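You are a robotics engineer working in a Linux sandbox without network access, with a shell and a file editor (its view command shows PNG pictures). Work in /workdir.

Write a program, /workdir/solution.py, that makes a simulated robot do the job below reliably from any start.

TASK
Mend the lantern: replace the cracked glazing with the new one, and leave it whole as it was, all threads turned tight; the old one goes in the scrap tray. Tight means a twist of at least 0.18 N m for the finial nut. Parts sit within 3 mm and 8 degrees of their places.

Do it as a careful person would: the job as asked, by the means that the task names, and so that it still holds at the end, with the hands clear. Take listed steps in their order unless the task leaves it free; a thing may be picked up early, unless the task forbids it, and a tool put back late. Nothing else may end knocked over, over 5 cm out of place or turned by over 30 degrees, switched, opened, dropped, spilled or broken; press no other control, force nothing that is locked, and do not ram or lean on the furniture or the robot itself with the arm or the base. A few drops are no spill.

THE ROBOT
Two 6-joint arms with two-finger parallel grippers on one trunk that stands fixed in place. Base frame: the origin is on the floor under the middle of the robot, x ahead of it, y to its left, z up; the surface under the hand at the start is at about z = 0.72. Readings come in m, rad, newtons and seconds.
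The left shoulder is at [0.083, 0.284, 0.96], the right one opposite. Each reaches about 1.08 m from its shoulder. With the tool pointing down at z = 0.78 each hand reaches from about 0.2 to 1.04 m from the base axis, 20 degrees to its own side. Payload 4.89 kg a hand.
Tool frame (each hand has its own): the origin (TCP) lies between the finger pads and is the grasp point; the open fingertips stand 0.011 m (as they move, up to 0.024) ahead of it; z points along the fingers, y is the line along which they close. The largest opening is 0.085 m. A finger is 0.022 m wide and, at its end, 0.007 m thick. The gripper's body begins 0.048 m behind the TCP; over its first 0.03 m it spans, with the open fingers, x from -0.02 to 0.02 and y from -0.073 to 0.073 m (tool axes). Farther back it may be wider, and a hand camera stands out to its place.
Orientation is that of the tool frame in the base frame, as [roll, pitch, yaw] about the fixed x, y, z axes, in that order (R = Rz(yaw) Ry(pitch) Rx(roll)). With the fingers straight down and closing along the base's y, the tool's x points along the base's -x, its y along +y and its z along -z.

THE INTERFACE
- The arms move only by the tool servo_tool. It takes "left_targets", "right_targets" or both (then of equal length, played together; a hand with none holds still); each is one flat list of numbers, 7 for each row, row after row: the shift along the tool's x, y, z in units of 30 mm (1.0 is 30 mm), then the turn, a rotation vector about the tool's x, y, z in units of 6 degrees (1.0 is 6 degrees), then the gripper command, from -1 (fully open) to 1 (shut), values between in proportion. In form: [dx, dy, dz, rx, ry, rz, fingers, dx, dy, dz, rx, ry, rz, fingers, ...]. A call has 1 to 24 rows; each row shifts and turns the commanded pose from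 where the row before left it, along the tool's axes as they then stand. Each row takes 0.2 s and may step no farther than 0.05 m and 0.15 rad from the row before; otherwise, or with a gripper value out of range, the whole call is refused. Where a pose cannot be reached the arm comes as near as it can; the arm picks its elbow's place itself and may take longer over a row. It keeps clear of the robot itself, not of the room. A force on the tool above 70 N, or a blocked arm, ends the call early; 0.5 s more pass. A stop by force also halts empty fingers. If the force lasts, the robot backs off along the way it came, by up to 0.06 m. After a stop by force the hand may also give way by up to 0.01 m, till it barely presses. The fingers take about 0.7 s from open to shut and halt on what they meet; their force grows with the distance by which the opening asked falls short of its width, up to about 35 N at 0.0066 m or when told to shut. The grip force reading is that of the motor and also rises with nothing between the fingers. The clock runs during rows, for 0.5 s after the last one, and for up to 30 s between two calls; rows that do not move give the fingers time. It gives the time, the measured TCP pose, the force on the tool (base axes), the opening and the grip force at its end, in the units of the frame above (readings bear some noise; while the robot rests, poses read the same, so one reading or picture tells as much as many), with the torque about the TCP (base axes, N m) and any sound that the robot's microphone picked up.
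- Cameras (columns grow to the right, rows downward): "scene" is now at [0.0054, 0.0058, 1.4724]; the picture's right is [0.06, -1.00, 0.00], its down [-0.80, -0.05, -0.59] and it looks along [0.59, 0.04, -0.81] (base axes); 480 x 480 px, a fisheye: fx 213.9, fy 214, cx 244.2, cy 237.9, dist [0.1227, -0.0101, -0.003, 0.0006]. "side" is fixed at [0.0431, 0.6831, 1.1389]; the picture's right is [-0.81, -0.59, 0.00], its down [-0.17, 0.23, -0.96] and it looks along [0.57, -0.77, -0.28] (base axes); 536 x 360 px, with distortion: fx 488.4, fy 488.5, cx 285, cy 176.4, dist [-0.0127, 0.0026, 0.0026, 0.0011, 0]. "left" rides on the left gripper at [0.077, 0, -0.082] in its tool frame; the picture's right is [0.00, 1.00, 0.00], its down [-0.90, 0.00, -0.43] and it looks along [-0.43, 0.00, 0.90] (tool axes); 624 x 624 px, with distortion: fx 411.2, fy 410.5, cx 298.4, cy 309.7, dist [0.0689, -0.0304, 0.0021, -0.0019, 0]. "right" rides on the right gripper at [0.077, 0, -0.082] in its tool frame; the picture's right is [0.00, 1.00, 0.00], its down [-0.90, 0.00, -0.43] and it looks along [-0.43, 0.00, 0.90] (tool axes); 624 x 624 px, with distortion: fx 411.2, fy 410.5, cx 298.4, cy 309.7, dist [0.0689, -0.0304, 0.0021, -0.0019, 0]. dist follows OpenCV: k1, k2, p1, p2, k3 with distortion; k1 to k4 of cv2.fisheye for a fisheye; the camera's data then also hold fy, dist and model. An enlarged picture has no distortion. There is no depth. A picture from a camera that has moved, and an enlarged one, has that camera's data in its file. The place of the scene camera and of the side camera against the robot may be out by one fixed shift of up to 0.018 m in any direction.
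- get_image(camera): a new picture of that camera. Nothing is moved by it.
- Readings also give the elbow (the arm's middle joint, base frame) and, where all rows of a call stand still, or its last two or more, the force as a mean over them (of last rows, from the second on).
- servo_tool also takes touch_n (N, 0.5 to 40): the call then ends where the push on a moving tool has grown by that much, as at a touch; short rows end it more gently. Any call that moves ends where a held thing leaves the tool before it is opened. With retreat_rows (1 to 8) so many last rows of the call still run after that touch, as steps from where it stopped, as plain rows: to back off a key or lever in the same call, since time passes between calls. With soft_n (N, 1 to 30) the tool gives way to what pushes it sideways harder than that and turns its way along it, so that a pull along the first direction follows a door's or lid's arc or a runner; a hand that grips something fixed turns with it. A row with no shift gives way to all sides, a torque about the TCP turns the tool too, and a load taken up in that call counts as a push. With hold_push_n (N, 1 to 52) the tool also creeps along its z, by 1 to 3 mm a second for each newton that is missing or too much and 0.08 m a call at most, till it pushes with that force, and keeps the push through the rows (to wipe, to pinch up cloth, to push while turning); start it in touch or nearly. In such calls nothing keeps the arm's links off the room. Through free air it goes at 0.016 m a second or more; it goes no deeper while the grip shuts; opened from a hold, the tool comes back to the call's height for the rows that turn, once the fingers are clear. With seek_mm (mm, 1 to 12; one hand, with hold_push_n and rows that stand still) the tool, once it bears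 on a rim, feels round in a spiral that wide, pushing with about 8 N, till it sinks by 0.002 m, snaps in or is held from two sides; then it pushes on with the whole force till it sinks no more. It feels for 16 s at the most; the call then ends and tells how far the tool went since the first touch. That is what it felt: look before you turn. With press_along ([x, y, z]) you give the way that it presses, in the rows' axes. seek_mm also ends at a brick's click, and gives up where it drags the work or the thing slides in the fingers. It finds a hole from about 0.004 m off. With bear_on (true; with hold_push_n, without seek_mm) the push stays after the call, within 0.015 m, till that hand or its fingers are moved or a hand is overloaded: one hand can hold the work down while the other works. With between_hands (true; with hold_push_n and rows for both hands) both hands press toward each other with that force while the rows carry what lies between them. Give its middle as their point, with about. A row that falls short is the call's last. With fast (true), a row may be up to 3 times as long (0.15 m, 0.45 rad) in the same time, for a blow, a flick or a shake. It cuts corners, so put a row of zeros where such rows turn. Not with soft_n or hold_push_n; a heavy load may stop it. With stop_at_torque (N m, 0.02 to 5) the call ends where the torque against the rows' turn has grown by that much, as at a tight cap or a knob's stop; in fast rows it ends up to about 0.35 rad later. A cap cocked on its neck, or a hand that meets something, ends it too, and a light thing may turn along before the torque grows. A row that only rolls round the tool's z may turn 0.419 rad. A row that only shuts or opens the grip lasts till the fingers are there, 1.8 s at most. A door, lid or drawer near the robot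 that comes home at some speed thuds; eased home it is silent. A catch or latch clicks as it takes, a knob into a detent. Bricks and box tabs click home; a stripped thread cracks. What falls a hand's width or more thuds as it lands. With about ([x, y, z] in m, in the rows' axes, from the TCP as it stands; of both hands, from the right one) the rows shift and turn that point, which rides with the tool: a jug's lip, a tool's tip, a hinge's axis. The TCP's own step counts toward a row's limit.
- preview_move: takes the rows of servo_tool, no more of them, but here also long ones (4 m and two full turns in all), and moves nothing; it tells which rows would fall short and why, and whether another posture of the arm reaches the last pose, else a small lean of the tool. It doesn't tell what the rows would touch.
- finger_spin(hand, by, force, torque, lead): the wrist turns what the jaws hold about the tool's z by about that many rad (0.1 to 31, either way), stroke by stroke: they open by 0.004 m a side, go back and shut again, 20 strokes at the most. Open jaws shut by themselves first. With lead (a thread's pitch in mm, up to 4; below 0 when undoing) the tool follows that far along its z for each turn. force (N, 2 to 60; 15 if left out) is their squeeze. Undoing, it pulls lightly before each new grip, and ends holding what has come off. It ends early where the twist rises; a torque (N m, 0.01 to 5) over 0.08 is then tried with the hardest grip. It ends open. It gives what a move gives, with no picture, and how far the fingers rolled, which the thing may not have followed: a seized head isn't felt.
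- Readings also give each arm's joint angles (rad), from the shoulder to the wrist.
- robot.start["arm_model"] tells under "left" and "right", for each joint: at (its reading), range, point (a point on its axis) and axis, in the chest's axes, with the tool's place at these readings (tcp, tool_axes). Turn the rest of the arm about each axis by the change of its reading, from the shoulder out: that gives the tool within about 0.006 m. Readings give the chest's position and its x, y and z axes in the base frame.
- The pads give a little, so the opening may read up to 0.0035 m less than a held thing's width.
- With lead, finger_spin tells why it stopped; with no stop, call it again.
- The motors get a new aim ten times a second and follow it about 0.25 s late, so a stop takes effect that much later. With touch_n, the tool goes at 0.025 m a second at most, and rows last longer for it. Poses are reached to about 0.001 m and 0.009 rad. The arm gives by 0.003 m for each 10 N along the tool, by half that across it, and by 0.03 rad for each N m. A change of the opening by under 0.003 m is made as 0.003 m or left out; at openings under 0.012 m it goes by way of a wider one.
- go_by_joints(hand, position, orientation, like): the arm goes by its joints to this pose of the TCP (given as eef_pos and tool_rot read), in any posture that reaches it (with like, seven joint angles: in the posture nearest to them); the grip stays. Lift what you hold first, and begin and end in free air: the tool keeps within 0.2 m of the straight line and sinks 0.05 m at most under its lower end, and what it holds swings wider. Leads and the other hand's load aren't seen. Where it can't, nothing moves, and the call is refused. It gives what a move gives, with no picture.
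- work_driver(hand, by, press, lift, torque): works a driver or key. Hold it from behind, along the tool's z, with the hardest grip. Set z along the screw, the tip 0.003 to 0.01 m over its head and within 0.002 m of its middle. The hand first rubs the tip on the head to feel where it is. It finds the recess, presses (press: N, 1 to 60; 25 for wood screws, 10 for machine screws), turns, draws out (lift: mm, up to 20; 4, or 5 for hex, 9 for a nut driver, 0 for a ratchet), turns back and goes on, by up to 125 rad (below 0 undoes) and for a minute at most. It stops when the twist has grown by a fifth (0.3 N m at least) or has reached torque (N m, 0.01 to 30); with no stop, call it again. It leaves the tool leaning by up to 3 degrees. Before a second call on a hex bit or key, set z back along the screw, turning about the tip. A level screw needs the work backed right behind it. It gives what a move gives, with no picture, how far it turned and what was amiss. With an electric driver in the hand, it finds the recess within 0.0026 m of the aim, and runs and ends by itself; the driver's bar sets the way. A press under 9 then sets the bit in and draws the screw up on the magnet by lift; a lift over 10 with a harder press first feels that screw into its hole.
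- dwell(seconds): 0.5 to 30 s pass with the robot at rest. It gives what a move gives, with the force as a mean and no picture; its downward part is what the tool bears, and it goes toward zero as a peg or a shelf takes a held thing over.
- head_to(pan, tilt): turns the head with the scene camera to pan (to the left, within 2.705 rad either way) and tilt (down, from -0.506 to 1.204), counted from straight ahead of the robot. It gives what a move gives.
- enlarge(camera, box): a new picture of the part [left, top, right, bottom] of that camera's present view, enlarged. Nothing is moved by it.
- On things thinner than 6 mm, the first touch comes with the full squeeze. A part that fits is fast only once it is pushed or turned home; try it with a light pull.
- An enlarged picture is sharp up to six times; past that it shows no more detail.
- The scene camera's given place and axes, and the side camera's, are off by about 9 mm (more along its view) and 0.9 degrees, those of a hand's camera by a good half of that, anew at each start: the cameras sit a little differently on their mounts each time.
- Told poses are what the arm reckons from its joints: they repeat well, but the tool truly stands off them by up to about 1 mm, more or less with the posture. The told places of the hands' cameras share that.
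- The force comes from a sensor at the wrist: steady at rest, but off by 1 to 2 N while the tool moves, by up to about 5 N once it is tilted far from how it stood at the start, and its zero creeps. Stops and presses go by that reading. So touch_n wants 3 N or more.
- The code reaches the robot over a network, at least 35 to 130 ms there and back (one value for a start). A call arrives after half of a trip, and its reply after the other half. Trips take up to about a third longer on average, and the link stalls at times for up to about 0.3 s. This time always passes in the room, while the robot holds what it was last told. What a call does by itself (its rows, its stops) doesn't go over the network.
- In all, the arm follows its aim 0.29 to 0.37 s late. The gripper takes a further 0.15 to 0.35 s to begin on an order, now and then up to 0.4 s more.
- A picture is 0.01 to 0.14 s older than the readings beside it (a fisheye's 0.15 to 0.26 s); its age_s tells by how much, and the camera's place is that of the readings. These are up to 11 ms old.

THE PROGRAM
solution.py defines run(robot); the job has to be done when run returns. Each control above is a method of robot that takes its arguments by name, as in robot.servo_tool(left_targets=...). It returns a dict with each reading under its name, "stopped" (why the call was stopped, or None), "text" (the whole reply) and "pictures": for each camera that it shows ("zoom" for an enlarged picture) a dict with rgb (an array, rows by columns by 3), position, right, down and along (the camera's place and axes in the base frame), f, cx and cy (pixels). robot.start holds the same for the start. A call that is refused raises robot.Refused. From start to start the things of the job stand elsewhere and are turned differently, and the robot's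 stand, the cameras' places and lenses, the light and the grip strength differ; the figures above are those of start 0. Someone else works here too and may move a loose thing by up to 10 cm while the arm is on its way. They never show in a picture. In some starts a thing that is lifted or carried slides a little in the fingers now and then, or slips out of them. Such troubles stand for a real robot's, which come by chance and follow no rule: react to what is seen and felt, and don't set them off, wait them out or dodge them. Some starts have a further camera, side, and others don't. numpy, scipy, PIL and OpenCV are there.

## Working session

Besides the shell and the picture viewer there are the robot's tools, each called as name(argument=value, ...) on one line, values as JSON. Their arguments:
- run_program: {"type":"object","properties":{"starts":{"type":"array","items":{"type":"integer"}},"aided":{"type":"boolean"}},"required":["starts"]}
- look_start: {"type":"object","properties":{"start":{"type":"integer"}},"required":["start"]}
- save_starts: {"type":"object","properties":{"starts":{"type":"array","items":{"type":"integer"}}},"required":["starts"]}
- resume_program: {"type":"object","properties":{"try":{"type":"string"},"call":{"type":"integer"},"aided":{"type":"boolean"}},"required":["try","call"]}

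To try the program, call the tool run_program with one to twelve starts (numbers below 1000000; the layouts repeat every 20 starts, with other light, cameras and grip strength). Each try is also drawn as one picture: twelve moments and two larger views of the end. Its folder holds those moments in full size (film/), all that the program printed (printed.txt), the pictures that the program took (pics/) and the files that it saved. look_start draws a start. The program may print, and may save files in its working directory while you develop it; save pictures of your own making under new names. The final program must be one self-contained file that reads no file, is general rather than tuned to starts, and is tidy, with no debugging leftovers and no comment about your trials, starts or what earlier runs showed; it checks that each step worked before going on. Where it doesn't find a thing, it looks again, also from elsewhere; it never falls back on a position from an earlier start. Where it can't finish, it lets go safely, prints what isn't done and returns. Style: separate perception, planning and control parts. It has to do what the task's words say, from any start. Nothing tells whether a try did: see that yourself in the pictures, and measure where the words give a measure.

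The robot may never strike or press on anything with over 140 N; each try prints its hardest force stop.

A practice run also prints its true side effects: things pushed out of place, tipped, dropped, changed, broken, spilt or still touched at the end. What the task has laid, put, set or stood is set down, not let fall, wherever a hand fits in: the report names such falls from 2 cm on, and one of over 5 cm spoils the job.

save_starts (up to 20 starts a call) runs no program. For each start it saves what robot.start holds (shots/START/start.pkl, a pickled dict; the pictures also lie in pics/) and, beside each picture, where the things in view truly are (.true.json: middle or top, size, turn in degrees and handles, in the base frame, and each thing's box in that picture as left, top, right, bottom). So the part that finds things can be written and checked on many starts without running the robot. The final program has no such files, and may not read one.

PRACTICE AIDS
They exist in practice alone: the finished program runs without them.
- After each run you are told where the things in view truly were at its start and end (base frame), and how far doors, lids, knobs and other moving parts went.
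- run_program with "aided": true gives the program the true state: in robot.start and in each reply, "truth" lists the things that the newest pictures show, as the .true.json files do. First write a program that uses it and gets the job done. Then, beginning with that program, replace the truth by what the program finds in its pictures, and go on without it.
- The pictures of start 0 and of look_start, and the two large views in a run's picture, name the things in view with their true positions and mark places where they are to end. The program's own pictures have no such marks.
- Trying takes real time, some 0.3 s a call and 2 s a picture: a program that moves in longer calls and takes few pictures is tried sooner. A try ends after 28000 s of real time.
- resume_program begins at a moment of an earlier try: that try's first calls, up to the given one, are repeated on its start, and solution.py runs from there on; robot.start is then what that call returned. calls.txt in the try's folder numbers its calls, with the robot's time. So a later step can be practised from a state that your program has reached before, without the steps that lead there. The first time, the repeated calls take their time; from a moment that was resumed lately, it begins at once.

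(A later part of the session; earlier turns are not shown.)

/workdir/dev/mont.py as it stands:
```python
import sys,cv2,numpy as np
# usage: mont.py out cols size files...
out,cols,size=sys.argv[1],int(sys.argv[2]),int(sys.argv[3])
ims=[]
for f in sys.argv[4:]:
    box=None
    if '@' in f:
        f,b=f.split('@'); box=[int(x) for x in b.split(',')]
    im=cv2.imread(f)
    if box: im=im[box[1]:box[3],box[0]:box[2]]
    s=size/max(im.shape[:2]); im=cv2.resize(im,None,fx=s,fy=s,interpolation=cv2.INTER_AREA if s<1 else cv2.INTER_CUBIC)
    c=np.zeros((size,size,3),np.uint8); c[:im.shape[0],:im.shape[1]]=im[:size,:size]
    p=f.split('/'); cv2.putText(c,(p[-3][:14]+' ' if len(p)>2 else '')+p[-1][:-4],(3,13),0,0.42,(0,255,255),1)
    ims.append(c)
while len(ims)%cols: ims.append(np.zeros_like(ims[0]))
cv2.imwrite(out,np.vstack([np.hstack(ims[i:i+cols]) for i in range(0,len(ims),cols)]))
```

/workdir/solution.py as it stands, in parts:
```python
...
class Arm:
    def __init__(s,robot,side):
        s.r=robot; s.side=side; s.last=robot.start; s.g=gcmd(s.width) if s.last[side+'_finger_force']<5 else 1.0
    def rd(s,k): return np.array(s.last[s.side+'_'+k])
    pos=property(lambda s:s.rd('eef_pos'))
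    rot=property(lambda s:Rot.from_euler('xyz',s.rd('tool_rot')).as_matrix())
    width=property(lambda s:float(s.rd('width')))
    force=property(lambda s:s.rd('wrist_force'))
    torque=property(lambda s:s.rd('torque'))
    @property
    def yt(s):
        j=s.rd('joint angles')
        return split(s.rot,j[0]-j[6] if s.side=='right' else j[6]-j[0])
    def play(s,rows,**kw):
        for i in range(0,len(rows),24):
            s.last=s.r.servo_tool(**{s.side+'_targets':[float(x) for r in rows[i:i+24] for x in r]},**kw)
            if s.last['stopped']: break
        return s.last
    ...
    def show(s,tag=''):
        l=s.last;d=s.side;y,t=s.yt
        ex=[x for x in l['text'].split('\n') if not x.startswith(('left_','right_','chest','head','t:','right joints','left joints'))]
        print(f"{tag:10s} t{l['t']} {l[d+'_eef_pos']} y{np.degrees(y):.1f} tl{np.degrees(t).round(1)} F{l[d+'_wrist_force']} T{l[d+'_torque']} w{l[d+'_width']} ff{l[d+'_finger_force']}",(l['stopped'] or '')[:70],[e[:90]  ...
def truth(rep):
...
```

run_program(starts=[0], aided=true)

```text
start 0: the program ran to its end; ended at 64 s after 42 calls; force stops 0; side effects: lantern base was pushed out of place; lantern roof is still touched; lantern finial is still touched; picture: runs/007_start0/film.png
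truly, at the start (base frame, m): new glazing middle [0.504, 0.278, 0.757], turned 34.0 degrees; lantern roof middle [0.49, 0.05, 0.846], turned -90.0 degrees; finial nut middle [0.49, 0.05, 0.874], turned -90.0 degrees; cracked glazing middle [0.49, 0.05, 0.811], turned -90.0 degrees; lantern scrap top [0.49, -0.115, 0.733], turned -90.0 degrees; scrap tray middle [0.49, -0.115, 0.74], turned -90.0 degrees; lantern foot middle [0.49, 0.05, 0.799], turned -90.0 degrees; stern lantern board middle [0.54, 0.05, 0.724], turned -90.0 degrees; stern lantern leaflet middle [0.818, 0.104, 0.853], turned -86.0 degrees
truly, at the end (base frame, m): new glazing middle [0.491, 0.248, 0.757], turned 36.0 degrees; lantern roof middle [0.394, -0.153, 0.846], turned -38.0 degrees; finial nut middle [0.394, -0.153, 0.874], turned -38.0 degrees; cracked glazing middle [0.394, -0.153, 0.811], turned -38.0 degrees; lantern scrap top [0.512, -0.222, 0.733], turned -62.0 degrees; lantern foot middle [0.394, -0.153, 0.799], turned -38.0 degrees; scrap tray middle [0.512, -0.222, 0.74], turned -62.0 degrees; stern lantern board middle [0.535, 0.02, 0.724], turned -88.0 degrees
0.   0.95] hold 0 err mm [ 0.   0.3 -0.2] deg [0.21 0.06 0.21] 21.7
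      wait err [ 0.   0.4 -0.3] [0.09 0.06]
cmd [0.5 0.  0.9] hold 0 err mm [-0.1  0.2 -0.1] deg [0.09 0.06 0.09] 24.2
      wait err [-0.4  0.4  0.4] [0.09 0.06]
cmd [0.5  0.   0.95] hold 0 err mm [-0.4  0.1  0. ] deg [0.09 0.06 0.09] 26.7
      wait err [-0.3  0.1  0. ] [0.09 0.06]
cmd [0.5003 0.     0.95  ] hold 1 err mm [-0.6  0.2  0. ] deg [0.09 0.06 0.09] 29.2
cmd [0.5006 0.     0.95  ] hold 1 err mm [ 0.2  0.1 -0.1] deg [0.09 0.06 0.09] 30.4
cmd [0.5009 0.     0.95  ] hold 1 err mm [-0.1  0.1 -0.1] deg [0.09 0.06 0.09] 31.6
cmd [0.5006 0.     0.95  ] hold 1 err mm [ 0.2  0.1 -0.1] deg [0.09 0.06 0.09] 32.7
cmd [0.5003 0.     0.95  ] hold 1 err mm [ 0.5  0.2 -0.1] deg [0.09 0.06 0.09] 33.9
cmd [0.4993 0.     0.95  ] hold 1 err mm [-0.7  0.3  0.2] deg [0.09 0.06 0.09] 35.0
cmd [4.993e-01 5.000e-04 9.500e-01] hold 1 err mm [-0.6 -0.2  0.1] deg [0.09 0.06 0.09] 36.2
cmd [0.4993 0.001  0.95  ] hold 1 err mm [-0.5  0.1 -0.2] deg [0.09 0.06 0.09] 37.3
cmd [4.993e-01 5.000e-04 9.500e-01] hold 1 err mm [-0.4  0.6 -0.2] deg [0.09 0.06 0.09] 38.5
cmd [0.4993 0.     0.95  ] hold 1 err mm [-0.3  0.2  0. ] deg [0.09 0.06 0.09] 39.7
cmd [0.4993 0.     0.948 ] hold 1 err mm [-0.4  0.2 -0.1] deg [0.09 0.06 0.09] 41.0
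cmd [0.4993 0.     0.946 ] hold 1 err mm [-0.4  0.4  0. ] deg [0.09 0.06 0.09] 42.4
cmd [0.4993 0.     0.944 ] hold 1 err mm [-0.2  0.4  0.1] deg [0.09 0.06 0.09] 43.7
cmd [0.4993 0.     0.934 ] hold 1 err mm [-0.2  0.5 -0.5] deg [0.09 0.06 0.09] 45.9
cmd [0.4993 0.     0.924 ] hold 1 err mm [-0.6  0.5  0.1] deg [0.09 0.06 0.09] 48.0
cmd [0.4993 0.     0.914 ] hold 1 err mm [-0.5  0.5 -0.4] deg [0.09 0.06 0.09] 50.2
cmd [0.5  0.28 0.95] hold 1 err mm [-0.5  0.1 -0.3] deg [-0.02  0.11  0.21] 52.8
[0.846 0.874 0.    0.801 1.676 1.569 0.845]
cmd [0.5  0.38 0.95] hold 1 err mm [ -0.2 -21.3  -0.5] deg [0.21 0.   0.21] 54.2
[0.906 1.274 0.    0.021 1.297 1.569 0.902]
cmd [0.4  0.38 0.85] hold 1 err mm [ -0.5 -20.9  -0.4] deg [-0.12 -0.03 -0.25] 57.4
[ 1.002  1.007  0.     0.81   1.815  1.571 -0.496]
cmd [0.72 0.34 0.85] hold 1 err mm [-136.7   -5.7   -0.3] deg [ 0.43 -0.04 36.47] 59.6
[0.817 1.4   0.    0.019 1.428 1.566 0.178]
cmd [0.8  0.3  0.95] hold 1 err mm [-214.9   32.8  -97.6] deg [ 0.59 -0.06 36.48] 60.6
[0.813 1.396 0.    0.021 1.426 1.566 0.176]
cmd [0.35 0.1  0.95] hold 1 err mm [ -10.6 -193.6 -103.1] deg [ 0.37 -0.44 36.59] 64.4
[ 0.545  0.11   0.     2.311  2.433  1.569 -0.094]
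```

```bash
cd /workdir; head -32 runs/007_start0/printed.txt | cut -c1-170; cd runs/007_start0/pics;  python3 /workdir/dev/mont.py /workdir/v/m.png 3 480 $(ls *scene.png | tail -3)
```

```text
           t3.0 [0.3297, 0.7192, 1.1006] y45.8 tl[ 0.1 -0. ] F[0.4, -0.3, -0.2] T[0.04, 0.05, 0.01] w0.0853 ff0.0  
cmd [0.5  0.   0.95] hold 0 err mm [-0.2  0.2 -0.4] deg [-0.09 -0.    0.03] 8.1
      wait err [-0.2 -0.1 -0.1] [-0.03 -0.  ]
cmd [ 0.6  -0.15  0.95] hold 0 err mm [-0.5  0.2  0.1] deg [ 0.13 -0.06 -0.14] 11.2
      wait err [-0.5  0.3  0.2] [ 0.24 -0.  ]
cmd [0.5  0.   0.95] hold 0 err mm [-0.8  0.4  0.1] deg [ 0.09 -0.29  0.09] 14.3
      wait err [-0.5  0.3  0.1] [ 0.21 -0.23]
cmd [0.55 0.1  1.  ] hold 0 err mm [-0.3  0.4  0.6] deg [ 0.05  0.14 -0.21] 18.0
      wait err [-0.1  0.3  0.6] [0.08 0.09]
cmd [0.5  0.   0.95] hold 0 err mm [ 0.   0.3 -0.2] deg [0.21 0.06 0.21] 21.7
      wait err [ 0.   0.4 -0.3] [0.09 0.06]
cmd [0.5 0.  0.9] hold 0 err mm [-0.1  0.2 -0.1] deg [0.09 0.06 0.09] 24.2
      wait err [-0.4  0.4  0.4] [0.09 0.06]
cmd [0.5  0.   0.95] hold 0 err mm [-0.4  0.1  0. ] deg [0.09 0.06 0.09] 26.7
      wait err [-0.3  0.1  0. ] [0.09 0.06]
cmd [0.5003 0.     0.95  ] hold 1 err mm [-0.6  0.2  0. ] deg [0.09 0.06 0.09] 29.2
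cmd [0.5006 0.     0.95  ] hold 1 err mm [ 0.2  0.1 -0.1] deg [0.09 0.06 0.09] 30.4
cmd [0.5009 0.     0.95  ] hold 1 err mm [-0.1  0.1 -0.1] deg [0.09 0.06 0.09] 31.6
cmd [0.5006 0.     0.95  ] hold 1 err mm [ 0.2  0.1 -0.1] deg [0.09 0.06 0.09] 32.7
cmd [0.5003 0.     0.95  ] hold 1 err mm [ 0.5  0.2 -0.1] deg [0.09 0.06 0.09] 33.9
cmd [0.4993 0.     0.95  ] hold 1 err mm [-0.7  0.3  0.2] deg [0.09 0.06 0.09] 35.0
cmd [4.993e-01 5.000e-04 9.500e-01] hold 1 err mm [-0.6 -0.2  0.1] deg [0.09 0.06 0.09] 36.2
cmd [0.4993 0.001  0.95  ] hold 1 err mm [-0.5  0.1 -0.2] deg [0.09 0.06 0.09] 37.3
cmd [4.993e-01 5.000e-04 9.500e-01] hold 1 err mm [-0.4  0.6 -0.2] deg [0.09 0.06 0.09] 38.5
cmd [0.4993 0.     0.95  ] hold 1 err mm [-0.3  0.2  0. ] deg [0.09 0.06 0.09] 39.7
cmd [0.4993 0.     0.948 ] hold 1 err mm [-0.4  0.2 -0.1] deg [0.09 0.06 0.09] 41.0
cmd [0.4993 0.     0.946 ] hold 1 err mm [-0.4  0.4  0. ] deg [0.09 0.06 0.09] 42.4
cmd [0.4993 0.     0.944 ] hold 1 err mm [-0.2  0.4  0.1] deg [0.09 0.06 0.09] 43.7
cmd [0.4993 0.     0.934 ] hold 1 err mm [-0.2  0.5 -0.5] deg [0.09 0.06 0.09] 45.9
cmd [0.4993 0.     0.924 ] hold 1 err mm [-0.6  0.5  0.1] deg [0.09 0.06 0.09] 48.0
cmd [0.4993 0.     0.914 ] hold 1 err mm [-0.5  0.5 -0.4] deg [0.09 0.06 0.09] 50.2
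cmd [0.5  0.28 0.95] hold 1 err mm [-0.5  0.1 -0.3] deg [-0.02  0.11  0.21] 52.8
```

View /workdir/v/m.png

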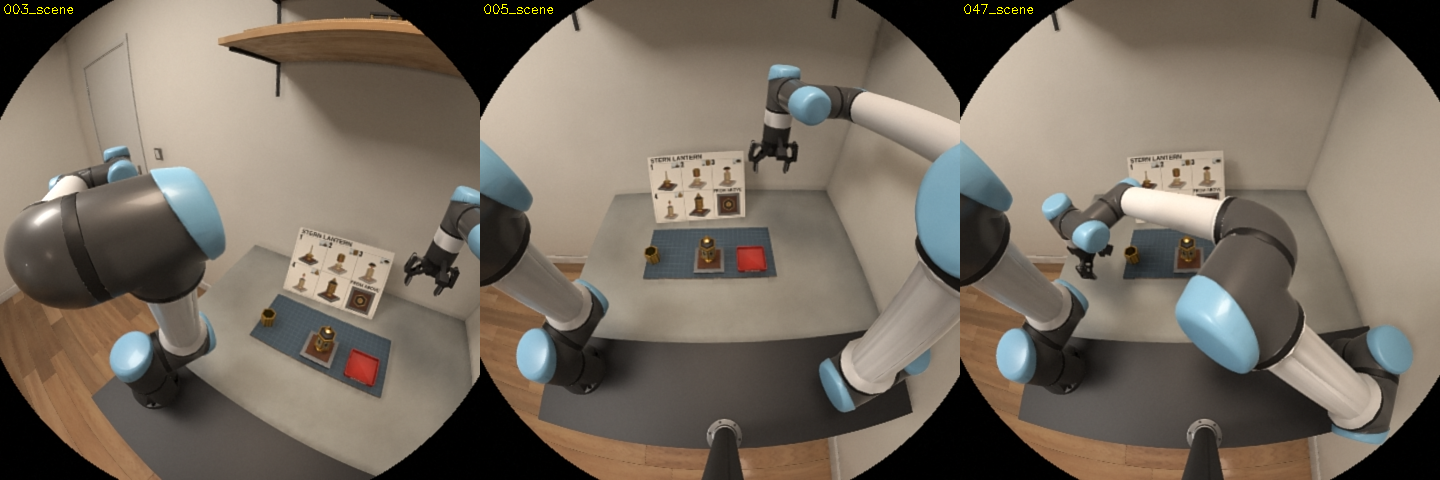

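```bash
cd /workdir; cat > dev/base2.py <<'EOF'
import numpy as np, cv2, pickle
from scipy.spatial.transform import Rotation as Rot
R0=np.diag([-1.,1.,-1.])
def rz(a): return Rot.from_rotvec([0,0,a]).as_matrix()
def ori(yaw,tilt=(0,0)): return Rot.from_rotvec([tilt[0],tilt[1],0]).as_matrix()@rz(yaw)@R0
def split(R,near):
    z=-R[:,2]; ax=np.cross([0,0,1],z); s=np.linalg.norm(ax)
    t=ax/s*np.arctan2(s,z[2]) if s>1e-9 else np.zeros(3)
    M=Rot.from_rotvec(-t).as_matrix()@R@R0
    y=np.arctan2(M[1,0],M[0,0])
    return near+(y-near+np.pi)%(2*np.pi)-np.pi,t[:2]
def gcmd(w): return float(np.clip(1-2*w/0.0853,-1,1))
LOG=[]
class Arm:
    def __init__(s,robot,side):
        s.r=robot; s.side=side; s.last=robot.start; s.g=gcmd(s.width) if s.last[side+'_finger_force']<5 else 1.0; s.sync(); s.T={}
    def sync(s): s.cp=s.pos; s.cy,s.ct=s.yt
    def rd(s,k): return np.array(s.last[s.side+'_'+k])
    pos=property(lambda s:s.rd('eef_pos'))
    rot=property(lambda s:Rot.from_euler('xyz',s.rd('tool_rot')).as_matrix())
    width=property(lambda s:float(s.rd('width')))
    force=property(lambda s:s.rd('wrist_force'))
    torque=property(lambda s:s.rd('torque'))
    @property
    def yt(s):
        j=s.rd('joint angles')
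        return split(s.rot,j[0]-j[6] if s.side=='right' else j[6]-j[0])
    @property
    def mid(s): return s.rd('joint angles')[0]*(1 if s.side=='right' else -1)
    def play(s,rows,**kw):
        for i in range(0,len(rows),24):
            s.last=s.r.servo_tool(**{s.side+'_targets':[float(x) for r in rows[i:i+24] for x in r]},**kw)
            if s.last['stopped']: break
        return s.last
    def go(s,p=None,yaw=None,tilt=(0,0),step=0.04,ang=0.14,g=None,hold=0,check=True,**kw):
        if g is not None: s.g=g
        p0,y0,t0=s.cp,s.cy,s.ct; p=p0 if p is None else np.array(p,float); yaw=y0 if yaw is None else yaw; t=np.array(tilt,float)
        n=int(max(1,np.ceil(np.linalg.norm(p-p0)/step),np.ceil((abs(yaw-y0)+np.linalg.norm(t-t0))/ang)))
        rows=[]
        for i in range(n):
            Ra=ori(y0+(yaw-y0)*i/n,t0+(t-t0)*i/n); Rb=ori(y0+(yaw-y0)*(i+1)/n,t0+(t-t0)*(i+1)/n)
            rows.append(list(Ra.T@(p-p0)/n/0.03)+list(Rot.from_matrix(Ra.T@Rb).as_rotvec()/np.radians(6))+[s.g])
        s.play(rows+[[0]*6+[s.g]]*hold,**kw)
        s.cp,s.cy,s.ct=p,yaw,t
        if s.last['stopped']: s.sync(); s.show('STOP')
        elif np.linalg.norm(s.pos-p)>0.005 and check:
            s.show('SHORT'); raise RuntimeError('short')
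        return s.last
    def up(s,z,**kw): return s.go([s.cp[0],s.cp[1],z],tilt=s.ct,**kw)
    def grip(s,g,n=1):
        s.g=g; return s.play([[0]*6+[g]]*n)
    def roll(s,a,step=0.41,hold=0,**kw):
        n=int(np.ceil(abs(a)/step)); s.play([[0,0,0,0,0,a/n/np.radians(6),s.g]]*n+[[0]*6+[s.g]]*hold,**kw); s.cy-=a
        if s.last['stopped']: s.cy=s.yt[0]
    def turn(s,yaw): s.roll(s.cy-yaw)
    def show(s,tag=''):
        l=s.last;d=s.side;y,t=s.yt
        ex=[x for x in l['text'].split('\n') if not x.startswith(('left_','right_','chest','head','t:','right joints','left joints','stopped','stops so'))]
        print(f"{tag:10s} t{l['t']} {l[d+'_eef_pos']} y{np.degrees(y):.1f} tl{np.degrees(t).round(1)} F{l[d+'_wrist_force']} T{l[d+'_torque']} w{l[d+'_width']} ff{l[d+'_finger_force']}",(l['stopped'] or '')[:90],[e[:110] for e in ex] or '')
    def look(s,tag,at=None,rad=0.09,quiet=False):
        R=s.rot; c=s.pos+R@[0.077,0,-0.082]; A=R@np.array([[0,1,0],[-.902,0,-.431],[-.431,0,.902]]).T
        if at is None: box=[0,0,624,624]
        else:
            q=A.T@(np.array(at)-c); u=np.array([298,310])+411*q[:2]/q[2]; h=min(312,max(55,411*rad/q[2])); u=np.clip(u,h,624-h); box=[int(v) for v in [*(u-h),*(u+h)]]
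        r=s.r.enlarge(camera=s.side,box=box); T=truth(r); pic=dict(r['pictures']['zoom']); pic['rgb']=cv2.imencode('.png',pic['rgb'])[1]
        LOG.append(dict(tag=tag,side=s.side,pos=s.pos,rot=s.rot,width=s.width,pic=pic,truth=T,t=s.last['t']))
        ch=[k for k in T if 'centre' in T[k] and (k not in W or np.linalg.norm(np.subtract(T[k]['centre'],W[k]['centre']))>0.0018 or abs(T[k]['tilt']-W[k]['tilt'])>1.5)]
        if not quiet: print('   ',tag,' | '.join(f"{k} {T[k]['centre']} {T[k]['yaw']} {T[k]['tilt']}"+(f" inhand {((R.T@(T[k]['centre']-s.pos))*1000).round(0)}" if np.linalg.norm(T[k]['centre']-s.pos)<0.05 else '') for k in ch))
        W.update(T); return T
W={}
def truth(rep): return {x['name']:x for x in rep['truth']}
def C(k): return np.array(W[k]['centre'])
def save(): pickle.dump(LOG,open('log.pkl','wb'))
EOF
cat > dev/aided.py <<'EOF'
def calib(a,L):
    top=[*L,0.80]
    a.go([*L,0.95],0,hold=1); a.look('cal',top,0.1)
    for y in (-1.6,1.6):
        a.turn(y); a.go(hold=1); a.look('cal',top,0.1)
    a.turn(0)
    for t in ((0.35,0),(-0.35,0),(0,-0.3)):
        a.go(np.array(top)-ori(0,t)[:,2]*0.17,0,t,hold=1); a.look('cal',top,0.1)
    a.go([*L,1.05],0,hold=1); a.look('wide')
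def hexyaw(k,near=0):
    y=np.radians(W[k]['yaw']+90); return near+(y-near+np.pi/6)%(np.pi/3)-np.pi/6
def pick(a,k,dz,yawf,w):
    a.up(0.95); a.go([*C(k)[:2],0.95],yawf(),g=gcmd(w),hold=1)
    for i in range(3):
        c=C(k); a.look('over '+k,c,0.08)
        a.go([*C(k)[:2],a.cp[2]],yawf()); c=C(k)
        a.go(c+[0,0,dz+0.05],hold=1); a.look('near '+k,c,0.05)
        if np.linalg.norm(C(k)-c)>0.003: a.up(0.95); a.go([*C(k)[:2],0.95],yawf()); continue
        a.go(c+[0,0,dz],step=0.005,touch_n=6,hold=1); a.look('at '+k,c,0.05)
        if np.linalg.norm(C(k)-c)<0.003: break
        a.up(0.95); a.go([*C(k)[:2],0.95],yawf())
    a.grip(1); a.show('grip '+k); a.look('grip '+k,c,0.05)
def held(a,k,tag): 
    a.look(tag+' '+k,a.pos+a.rot[:,2]*0.015,0.03 if 'nut' in k else 0.055)
    if a.width<0.02: a.show('LOST'); a.look('lost'); raise RuntimeError('lost')
def put(a,k,xy,z,yaw,zc,w,tag='put'):
    a.up(zc,step=0.02,hold=1); held(a,k,'lifted')
    a.go([*xy,zc],yaw,hold=1); held(a,k,'carried'); a.look('target',[*xy,0.78],0.1)
    off=C(k)-a.pos
    t=np.array([*xy,z])-off
    a.go([*t[:2],zc]); 
    a.go(t+[0,0,0.02],step=0.015,hold=1); held(a,k,'before')
    a.go(t-[0,0,0.006],step=0.003,touch_n=5); a.show(tag); held(a,k,'down')
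    if w: a.grip(gcmd(w)); a.up(a.cp[2]+0.05,step=0.02,hold=1); a.look('left '+k,C(k),0.06)
def job(robot):
    W.update(truth(robot.start))
    a=Arm(robot,'right'); b=Arm(robot,'left')
    b.go([0.33,0.68,1.1],0.5)
    robot.head_to(pan=0,tilt=0.9); r=robot.enlarge(camera='scene',box=[140,130,350,340]); W.update(truth(r))
    pic=dict(r['pictures']['zoom']); pic['rgb']=cv2.imencode('.png',pic['rgb'])[1]; LOG.append(dict(tag='scene',side='scene',pic=pic,truth=truth(r)))
    N,Rf,O,G,F='finial nut','lantern roof','cracked glazing','new glazing','lantern foot'
    calib(a,C(F)[:2])
    y0=a.mid-2.88
    pick(a,N,0.012,lambda:y0,0.045)
    for k in range(10):
        a.roll(-np.radians(330)); a.cp[2]+=0
        z=a.pos[2]
        if k>=5:
            a.up(z+0.003,step=0.001,hold=2); a.show('pull')
            if a.force[2]>-3.5: break
            a.up(z)
        a.grip(gcmd(0.04)); a.roll(np.radians(330)); a.up(a.cp[2]+(0.00092 if k<5 else 0)); a.grip(1)
    a.up(0.93,step=0.01); a.turn(0); L=C(F)[:2]
    put(a,N,L+[0.115,-0.2],0.744,0,0.93,0.05)
    pick(a,Rf,0.012,lambda:hexyaw(Rf),0.085)
    put(a,Rf,L+[0.115,-0.09],0.742,0,0.93,0.085)
    pick(a,O,0.024,lambda:hexyaw(O),0.08)
    put(a,O,C('scrap tray')[:2],0.761,0,0.945,0.07)
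    a.up(0.95); a.go([0.42,L[1]-0.33,1.08],0)
    calib(b,C(F)[:2])
    pick(b,G,0.024,lambda:hexyaw(G),0.08)
    put(b,G,C(F)[:2],0.811,hexyaw(F),0.945,0.07)
    b.up(0.95); b.go([0.33,0.68,1.1],0.5)
    a.go([*L,0.95],0,hold=1); a.look('over '+G,C(G),0.08)
    pick(a,Rf,0.012,lambda:hexyaw(Rf),0.085)
    put(a,Rf,C(F)[:2],0.846,hexyaw(F),0.93,0.085)
    pick(a,N,0.012,lambda:0,0.05)
    put(a,N,C(F)[:2],0.880,0,0.93,0)
    a.grip(gcmd(0.04)); a.go([*C(F)[:2],0.892]); a.turn(a.mid+2.88)
    for k in range(5):
        a.grip(1); a.up(a.cp[2]-0.001); a.roll(np.radians(330),stop_at_torque=0.1); a.show('screw'); a.look('screw',C(N),0.05)
        a.grip(gcmd(0.04)); a.turn(a.mid+2.88)
    print('END OF FAST')
    for k in range(3):
        a.grip(1); a.up(a.cp[2]-0.001); a.roll(np.radians(330),step=0.08,stop_at_torque=0.1); a.show('screw'); a.look('screw',C(N),0.05); print(W[N]['yaw'],W[F]['yaw'])
        if a.last['stopped']: break
        a.grip(gcmd(0.04)); a.turn(a.mid+2.88)
    for k in range(8):
        a.roll(0.04,step=0.02,hold=2); a.show('tight'); a.look('screw',C(N),0.05,quiet=True); print(W[N]['yaw'],W[F]['yaw'])
        if abs(a.torque[2])>0.3: break
    a.grip(gcmd(0.04)); a.up(0.95,hold=1); a.look('end',C(Rf),0.08)
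def run(robot):
    try: job(robot)
    except RuntimeError as e: print('FAILED',e)
    finally: save()
EOF
cat dev/base2.py dev/aided.py > solution.py
```

```text
(no output)
```

run_program(starts=[0], aided=true)

```text
start 0: the program ran to its end; ended at 399 s after 279 calls; force stops 0; side effects: none; picture: runs/008_start0/film.png
truly, at the start (base frame, m): new glazing middle [0.504, 0.278, 0.757], turned 34.0 degrees; lantern roof middle [0.49, 0.05, 0.846], turned -90.0 degrees; finial nut middle [0.49, 0.05, 0.874], turned -90.0 degrees; cracked glazing middle [0.49, 0.05, 0.811], turned -90.0 degrees; lantern scrap top [0.49, -0.115, 0.733], turned -90.0 degrees; scrap tray middle [0.49, -0.115, 0.74], turned -90.0 degrees; lantern foot middle [0.49, 0.05, 0.799], turned -90.0 degrees; stern lantern board middle [0.54, 0.05, 0.724], turned -90.0 degrees; stern lantern leaflet middle [0.818, 0.104, 0.853], turned -86.0 degrees
truly, at the end (base frame, m): new glazing middle [0.49, 0.05, 0.811], turned 30.0 degrees; lantern roof middle [0.49, 0.05, 0.846], turned -90.0 degrees; finial nut middle [0.49, 0.05, 0.874], turned -138.0 degrees; cracked glazing middle [0.489, -0.115, 0.761], turned -90.0 degrees; lantern scrap top [0.49, -0.115, 0.733], turned -90.0 degrees; lantern foot middle [0.49, 0.05, 0.799], turned -90.0 degrees; stern lantern board middle [0.54, 0.05, 0.724], turned -90.0 degrees; scrap tray middle [0.49, -0.115, 0.74], turned -90.0 degrees; stern lantern leaflet middle [0.818, 0.104, 0.853], turned -86.0 degrees
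. ] F[0.6, -0.6, 0.5] T[0.09, 0.05, -0.01] w0.0256 ff34.8 stopped in row 9 (right hand): the force on the tool changed by as much as was asked; the  
put        t283.9 [0.4898, 0.05, 0.8925] y-0.2 tl[-0.1  0. ] F[0.6, -0.6, 0.5] T[0.09, 0.05, -0.01] w0.0256 ff34.8 stopped in row 9 (right hand): the force on the tool changed by as much as was asked; the  
    down finial nut finial nut [0.49, 0.05, 0.88] -140.0 0 inhand [-0.  0. 12.]
screw      t294.9 [0.4898, 0.05, 0.8909] y-129.4 tl[0. 0.] F[0.7, -4.1, 0.7] T[0.21, 0.05, 0.02] w0.0256 ff34.8  
    screw 
screw      t306.8 [0.4897, 0.0499, 0.8903] y-129.5 tl[-0.1  0. ] F[0.0, -3.4, 0.1] T[0.13, 0.01, 0.01] w0.0256 ff35.5  
    screw 
screw      t318.3 [0.4895, 0.0499, 0.8893] y-129.3 tl[0.1 0.1] F[0.8, -1.2, 0.3] T[0.17, 0.12, 0.01] w0.0252 ff34.4  
    screw 
screw      t329.8 [0.4896, 0.0501, 0.8882] y-129.3 tl[0. 0.] F[0.3, -0.3, -0.4] T[0.04, 0.06, 0.01] w0.0252 ff34.3  
    screw 
screw      t341.4 [0.4896, 0.0501, 0.8872] y-129.4 tl[-0. -0.] F[0.1, -0.4, -0.4] T[0.12, 0.02, 0.02] w0.0252 ff34.8  
    screw 
END OF FAST
screw      t366.2 [0.4897, 0.05, 0.8862] y-129.1 tl[-0. -0.] F[0.1, -1.2, -0.8] T[0.2, 0.03, 0.02] w0.0252 ff34.6  
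    screw 
37.0 -90.0
screw      t382.4 [0.4899, 0.0504, 0.886] y41.5 tl[-0.1 -0.1] F[0.2, -0.1, -0.5] T[0.14, 0.0, -0.11] w0.0252 ff34.6 stopped in row 12 (right hand): the torque grew by the amount asked; the commanded pose is 
    screw 
-121.0 -90.0
tight      t384.1 [0.4899, 0.0504, 0.886] y39.9 tl[-0.1 -0.1] F[0.2, -0.7, -0.3] T[0.14, 0.05, 0.1] w0.0252 ff34.8  
-123.0 -90.0
tight      t385.8 [0.4899, 0.0504, 0.886] y37.6 tl[-0.1  0.1] F[0.2, 0.3, -1.0] T[-0.01, 0.03, 0.14] w0.0252 ff35.1  
-125.0 -90.0
tight      t387.4 [0.4899, 0.0504, 0.886] y35.3 tl[-0. -0.] F[0.5, -0.9, -0.5] T[0.15, 0.08, 0.16] w0.0252 ff35.4  
-127.0 -90.0
tight      t389.1 [0.4899, 0.0504, 0.886] y33.1 tl[-0. -0.] F[0.9, -0.5, -1.1] T[0.11, 0.18, 0.18] w0.0252 ff34.6  
-129.0 -90.0
tight      t390.8 [0.49, 0.0504, 0.886] y31.0 tl[-0. -0.] F[-0.2, -0.7, -0.7] T[0.15, -0.03, 0.22] w0.0252 ff35.1  
-131.0 -90.0
tight      t392.4 [0.49, 0.0504, 0.886] y28.8 tl[-0. -0.] F[0.2, -0.7, -0.9] T[0.15, 0.04, 0.26] w0.0252 ff34.8  
-134.0 -90.0
tight      t394.1 [0.49, 0.0504, 0.886] y26.4 tl[0. 0.] F[0.0, -0.2, -1.6] T[0.04, -0.03, 0.3] w0.0252 ff34.1  
-136.0 -90.0
tight      t395.7 [0.49, 0.0504, 0.886] y24.1 tl[-0.   0.1] F[0.6, -1.3, -1.1] T[0.22, 0.06, 0.35] w0.0252 ff34.3  
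-138.0 -90.0
    end
```

```bash
cd /workdir; ls runs/008_start0; grep -v '^    [a-z ]* $' runs/008_start0/printed.txt | grep -v -e ^STOP -e '^    target' | cut -c1-150 | head -50
```

```text
calls.txt
film
film.png
log.pkl
pics
printed.txt
solution.py
grip finial nut t35.1 [0.4903, 0.0501, 0.8859] y-129.4 tl[-0.1  0. ] F[1.3, -0.4, -0.3] T[-0.06, 0.05, -0.01] w0.0256 ff34.8  
pull       t97.5 [0.4902, 0.05, 0.8914] y200.5 tl[0.1 0. ] F[0.4, 0.3, -9.8] T[0.02, 0.03, 0.01] w0.0256 ff35.3  
pull       t111.9 [0.4903, 0.0504, 0.8944] y200.5 tl[0.  0.1] F[-0.2, 0.4, -1.8] T[-0.05, -0.04, 0.0] w0.0256 ff34.8  
    lifted finial nut finial nut [0.49, 0.05, 0.918] -142.0 0 inhand [ 0.  0. 11.]
    carried finial nut finial nut [0.606, -0.15, 0.918] -142.0 0 inhand [-1. -0. 12.]
    before finial nut finial nut [0.605, -0.149, 0.764] -142.0 0 inhand [-0.  0. 12.]
put        t126.3 [0.605, -0.1494, 0.7559] y-0.1 tl[-0.1  0. ] F[0.2, -0.1, 0.1] T[0.03, -0.02, 0.0] w0.0256 ff35.0 stopped in row 9 (right hand): the
    down finial nut finial nut [0.605, -0.149, 0.744] -142.0 0 inhand [ 0.  0. 12.]
grip lantern roof t141.0 [0.4896, 0.0495, 0.8585] y0.3 tl[ 0.1 -0.1] F[0.2, -0.1, 0.2] T[0.01, 0.04, 0.0] w0.056 ff34.8  
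    lifted lantern roof lantern roof [0.49, 0.05, 0.918] -90.0 0 inhand [-1.  1. 12.]
    carried lantern roof lantern roof [0.605, -0.04, 0.918] -90.0 0 inhand [-1.  0. 12.]
    before lantern roof lantern roof [0.604, -0.04, 0.762] -90.0 0 inhand [-1.  0. 13.]
put        t151.6 [0.604, -0.0405, 0.7545] y0.3 tl[ 0.1 -0.1] F[0.7, -0.1, 0.9] T[0.06, 0.03, -0.02] w0.056 ff34.4 stopped in row 9 (right hand): the 
    down lantern roof lantern roof [0.604, -0.04, 0.742] -90.0 0 inhand [ 0.  0. 13.]
grip cracked glazing t166.1 [0.49, 0.0503, 0.8357] y-0.2 tl[-0.1  0.1] F[0.0, 0.2, 0.0] T[-0.01, 0.0, 0.0] w0.05 ff34.5  
    lifted cracked glazing cracked glazing [0.49, 0.05, 0.921] -90.0 0 inhand [-0. -0. 24.]
    carried cracked glazing cracked glazing [0.49, -0.114, 0.92] -90.0 0 inhand [-1.  1. 25.]
    before cracked glazing cracked glazing [0.489, -0.115, 0.781] -90.0 0 inhand [-0.  0. 25.]
put        t177.1 [0.4888, -0.1152, 0.7856] y-0.2 tl[-0.   0.1] F[0.9, -0.4, 0.1] T[0.08, 0.1, -0.01] w0.05 ff34.5 stopped in row 9 (right hand): the 
    down cracked glazing cracked glazing [0.489, -0.115, 0.761] -90.0 0 inhand [-0.  0. 25.]
grip new glazing t215.0 [0.5046, 0.2774, 0.7835] y4.0 tl[-0.2 -0. ] F[0.6, -0.4, -0.1] T[0.07, 0.06, 0.02] w0.05 ff34.4  
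    lifted new glazing new glazing [0.504, 0.278, 0.921] 34.0 0 inhand [ 0.  0. 26.]
    carried new glazing new glazing [0.49, 0.05, 0.922] 30.0 0 inhand [ 0.  0. 26.]
    before new glazing new glazing [0.491, 0.049, 0.833] 30.0 0 inhand [ 1. -1. 27.]
put        t226.1 [0.4909, 0.0501, 0.8374] y0.1 tl[-0.2 -0.1] F[0.3, 0.3, 1.0] T[0.13, 0.08, 0.04] w0.05 ff34.6 stopped in row 9 (left hand): the forc
    down new glazing new glazing [0.49, 0.05, 0.811] 30.0 0 inhand [ 1. -0. 26.]
grip lantern roof t249.1 [0.6044, -0.0405, 0.7542] y-0.2 tl[-0.1  0.1] F[0.2, -1.2, 0.8] T[0.13, 0.03, -0.02] w0.056 ff34.2  
    lifted lantern roof lantern roof [0.604, -0.041, 0.918] -90.0 0 inhand [ 0. -0. 12.]
    carried lantern roof lantern roof [0.491, 0.05, 0.918] -90.0 0 inhand [-0.  1. 13.]
    before lantern roof lantern roof [0.491, 0.05, 0.867] -90.0 0 inhand [-0.  1. 13.]
put        t259.4 [0.4909, 0.0495, 0.858] y-0.2 tl[-0.1  0. ] F[0.3, -0.8, 0.5] T[0.14, 0.04, 0.01] w0.056 ff34.5 stopped in row 9 (right hand): the f
    down lantern roof lantern roof [0.491, 0.05, 0.846] -90.0 0 inhand [-0.  1. 12.]
grip finial nut t273.6 [0.6049, -0.1492, 0.7568] y-0.2 tl[-0.  0.] F[0.7, -0.8, 0.2] T[0.13, 0.08, -0.02] w0.0256 ff34.7  
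    lifted finial nut finial nut [0.605, -0.149, 0.918] -141.0 0 inhand [-0.  0. 13.]
    carried finial nut finial nut [0.49, 0.05, 0.918] -141.0 0 inhand [-1. -0. 13.]
    before finial nut finial nut [0.489, 0.05, 0.9] -141.0 0 inhand [ 0. -0. 13.]
put        t283.9 [0.4898, 0.05, 0.8925] y-0.2 tl[-0.1  0. ] F[0.6, -0.6, 0.5] T[0.09, 0.05, -0.01] w0.0256 ff34.8 stopped in row 9 (right hand): the 
    down finial nut finial nut [0.49, 0.05, 0.88] -140.0 0 inhand [-0.  0. 12.]
screw      t294.9 [0.4898, 0.05, 0.8909] y-129.4 tl[0. 0.] F[0.7, -4.1, 0.7] T[0.21, 0.05, 0.02] w0.0256 ff34.8  
screw      t306.8 [0.4897, 0.0499, 0.8903] y-129.5 tl[-0.1  0. ] F[0.0, -3.4, 0.1] T[0.13, 0.01, 0.01] w0.0256 ff35.5  
screw      t318.3 [0.4895, 0.0499, 0.8893] y-129.3 tl[0.1 0.1] F[0.8, -1.2, 0.3] T[0.17, 0.12, 0.01] w0.0252 ff34.4  
screw      t329.8 [0.4896, 0.0501, 0.8882] y-129.3 tl[0. 0.] F[0.3, -0.3, -0.4] T[0.04, 0.06, 0.01] w0.0252 ff34.3  
screw      t341.4 [0.4896, 0.0501, 0.8872] y-129.4 tl[-0. -0.] F[0.1, -0.4, -0.4] T[0.12, 0.02, 0.02] w0.0252 ff34.8  
END OF FAST
screw      t366.2 [0.4897, 0.05, 0.8862] y-129.1 tl[-0. -0.] F[0.1, -1.2, -0.8] T[0.2, 0.03, 0.02] w0.0252 ff34.6  
37.0 -90.0
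screw      t382.4 [0.4899, 0.0504, 0.886] y41.5 tl[-0.1 -0.1] F[0.2, -0.1, -0.5] T[0.14, 0.0, -0.11] w0.0252 ff34.6 stopped in row 12 (right hand): th
-121.0 -90.0
tight      t384.1 [0.4899, 0.0504, 0.886] y39.9 tl[-0.1 -0.1] F[0.2, -0.7, -0.3] T[0.14, 0.05, 0.1] w0.0252 ff34.8  
-123.0 -90.0
```

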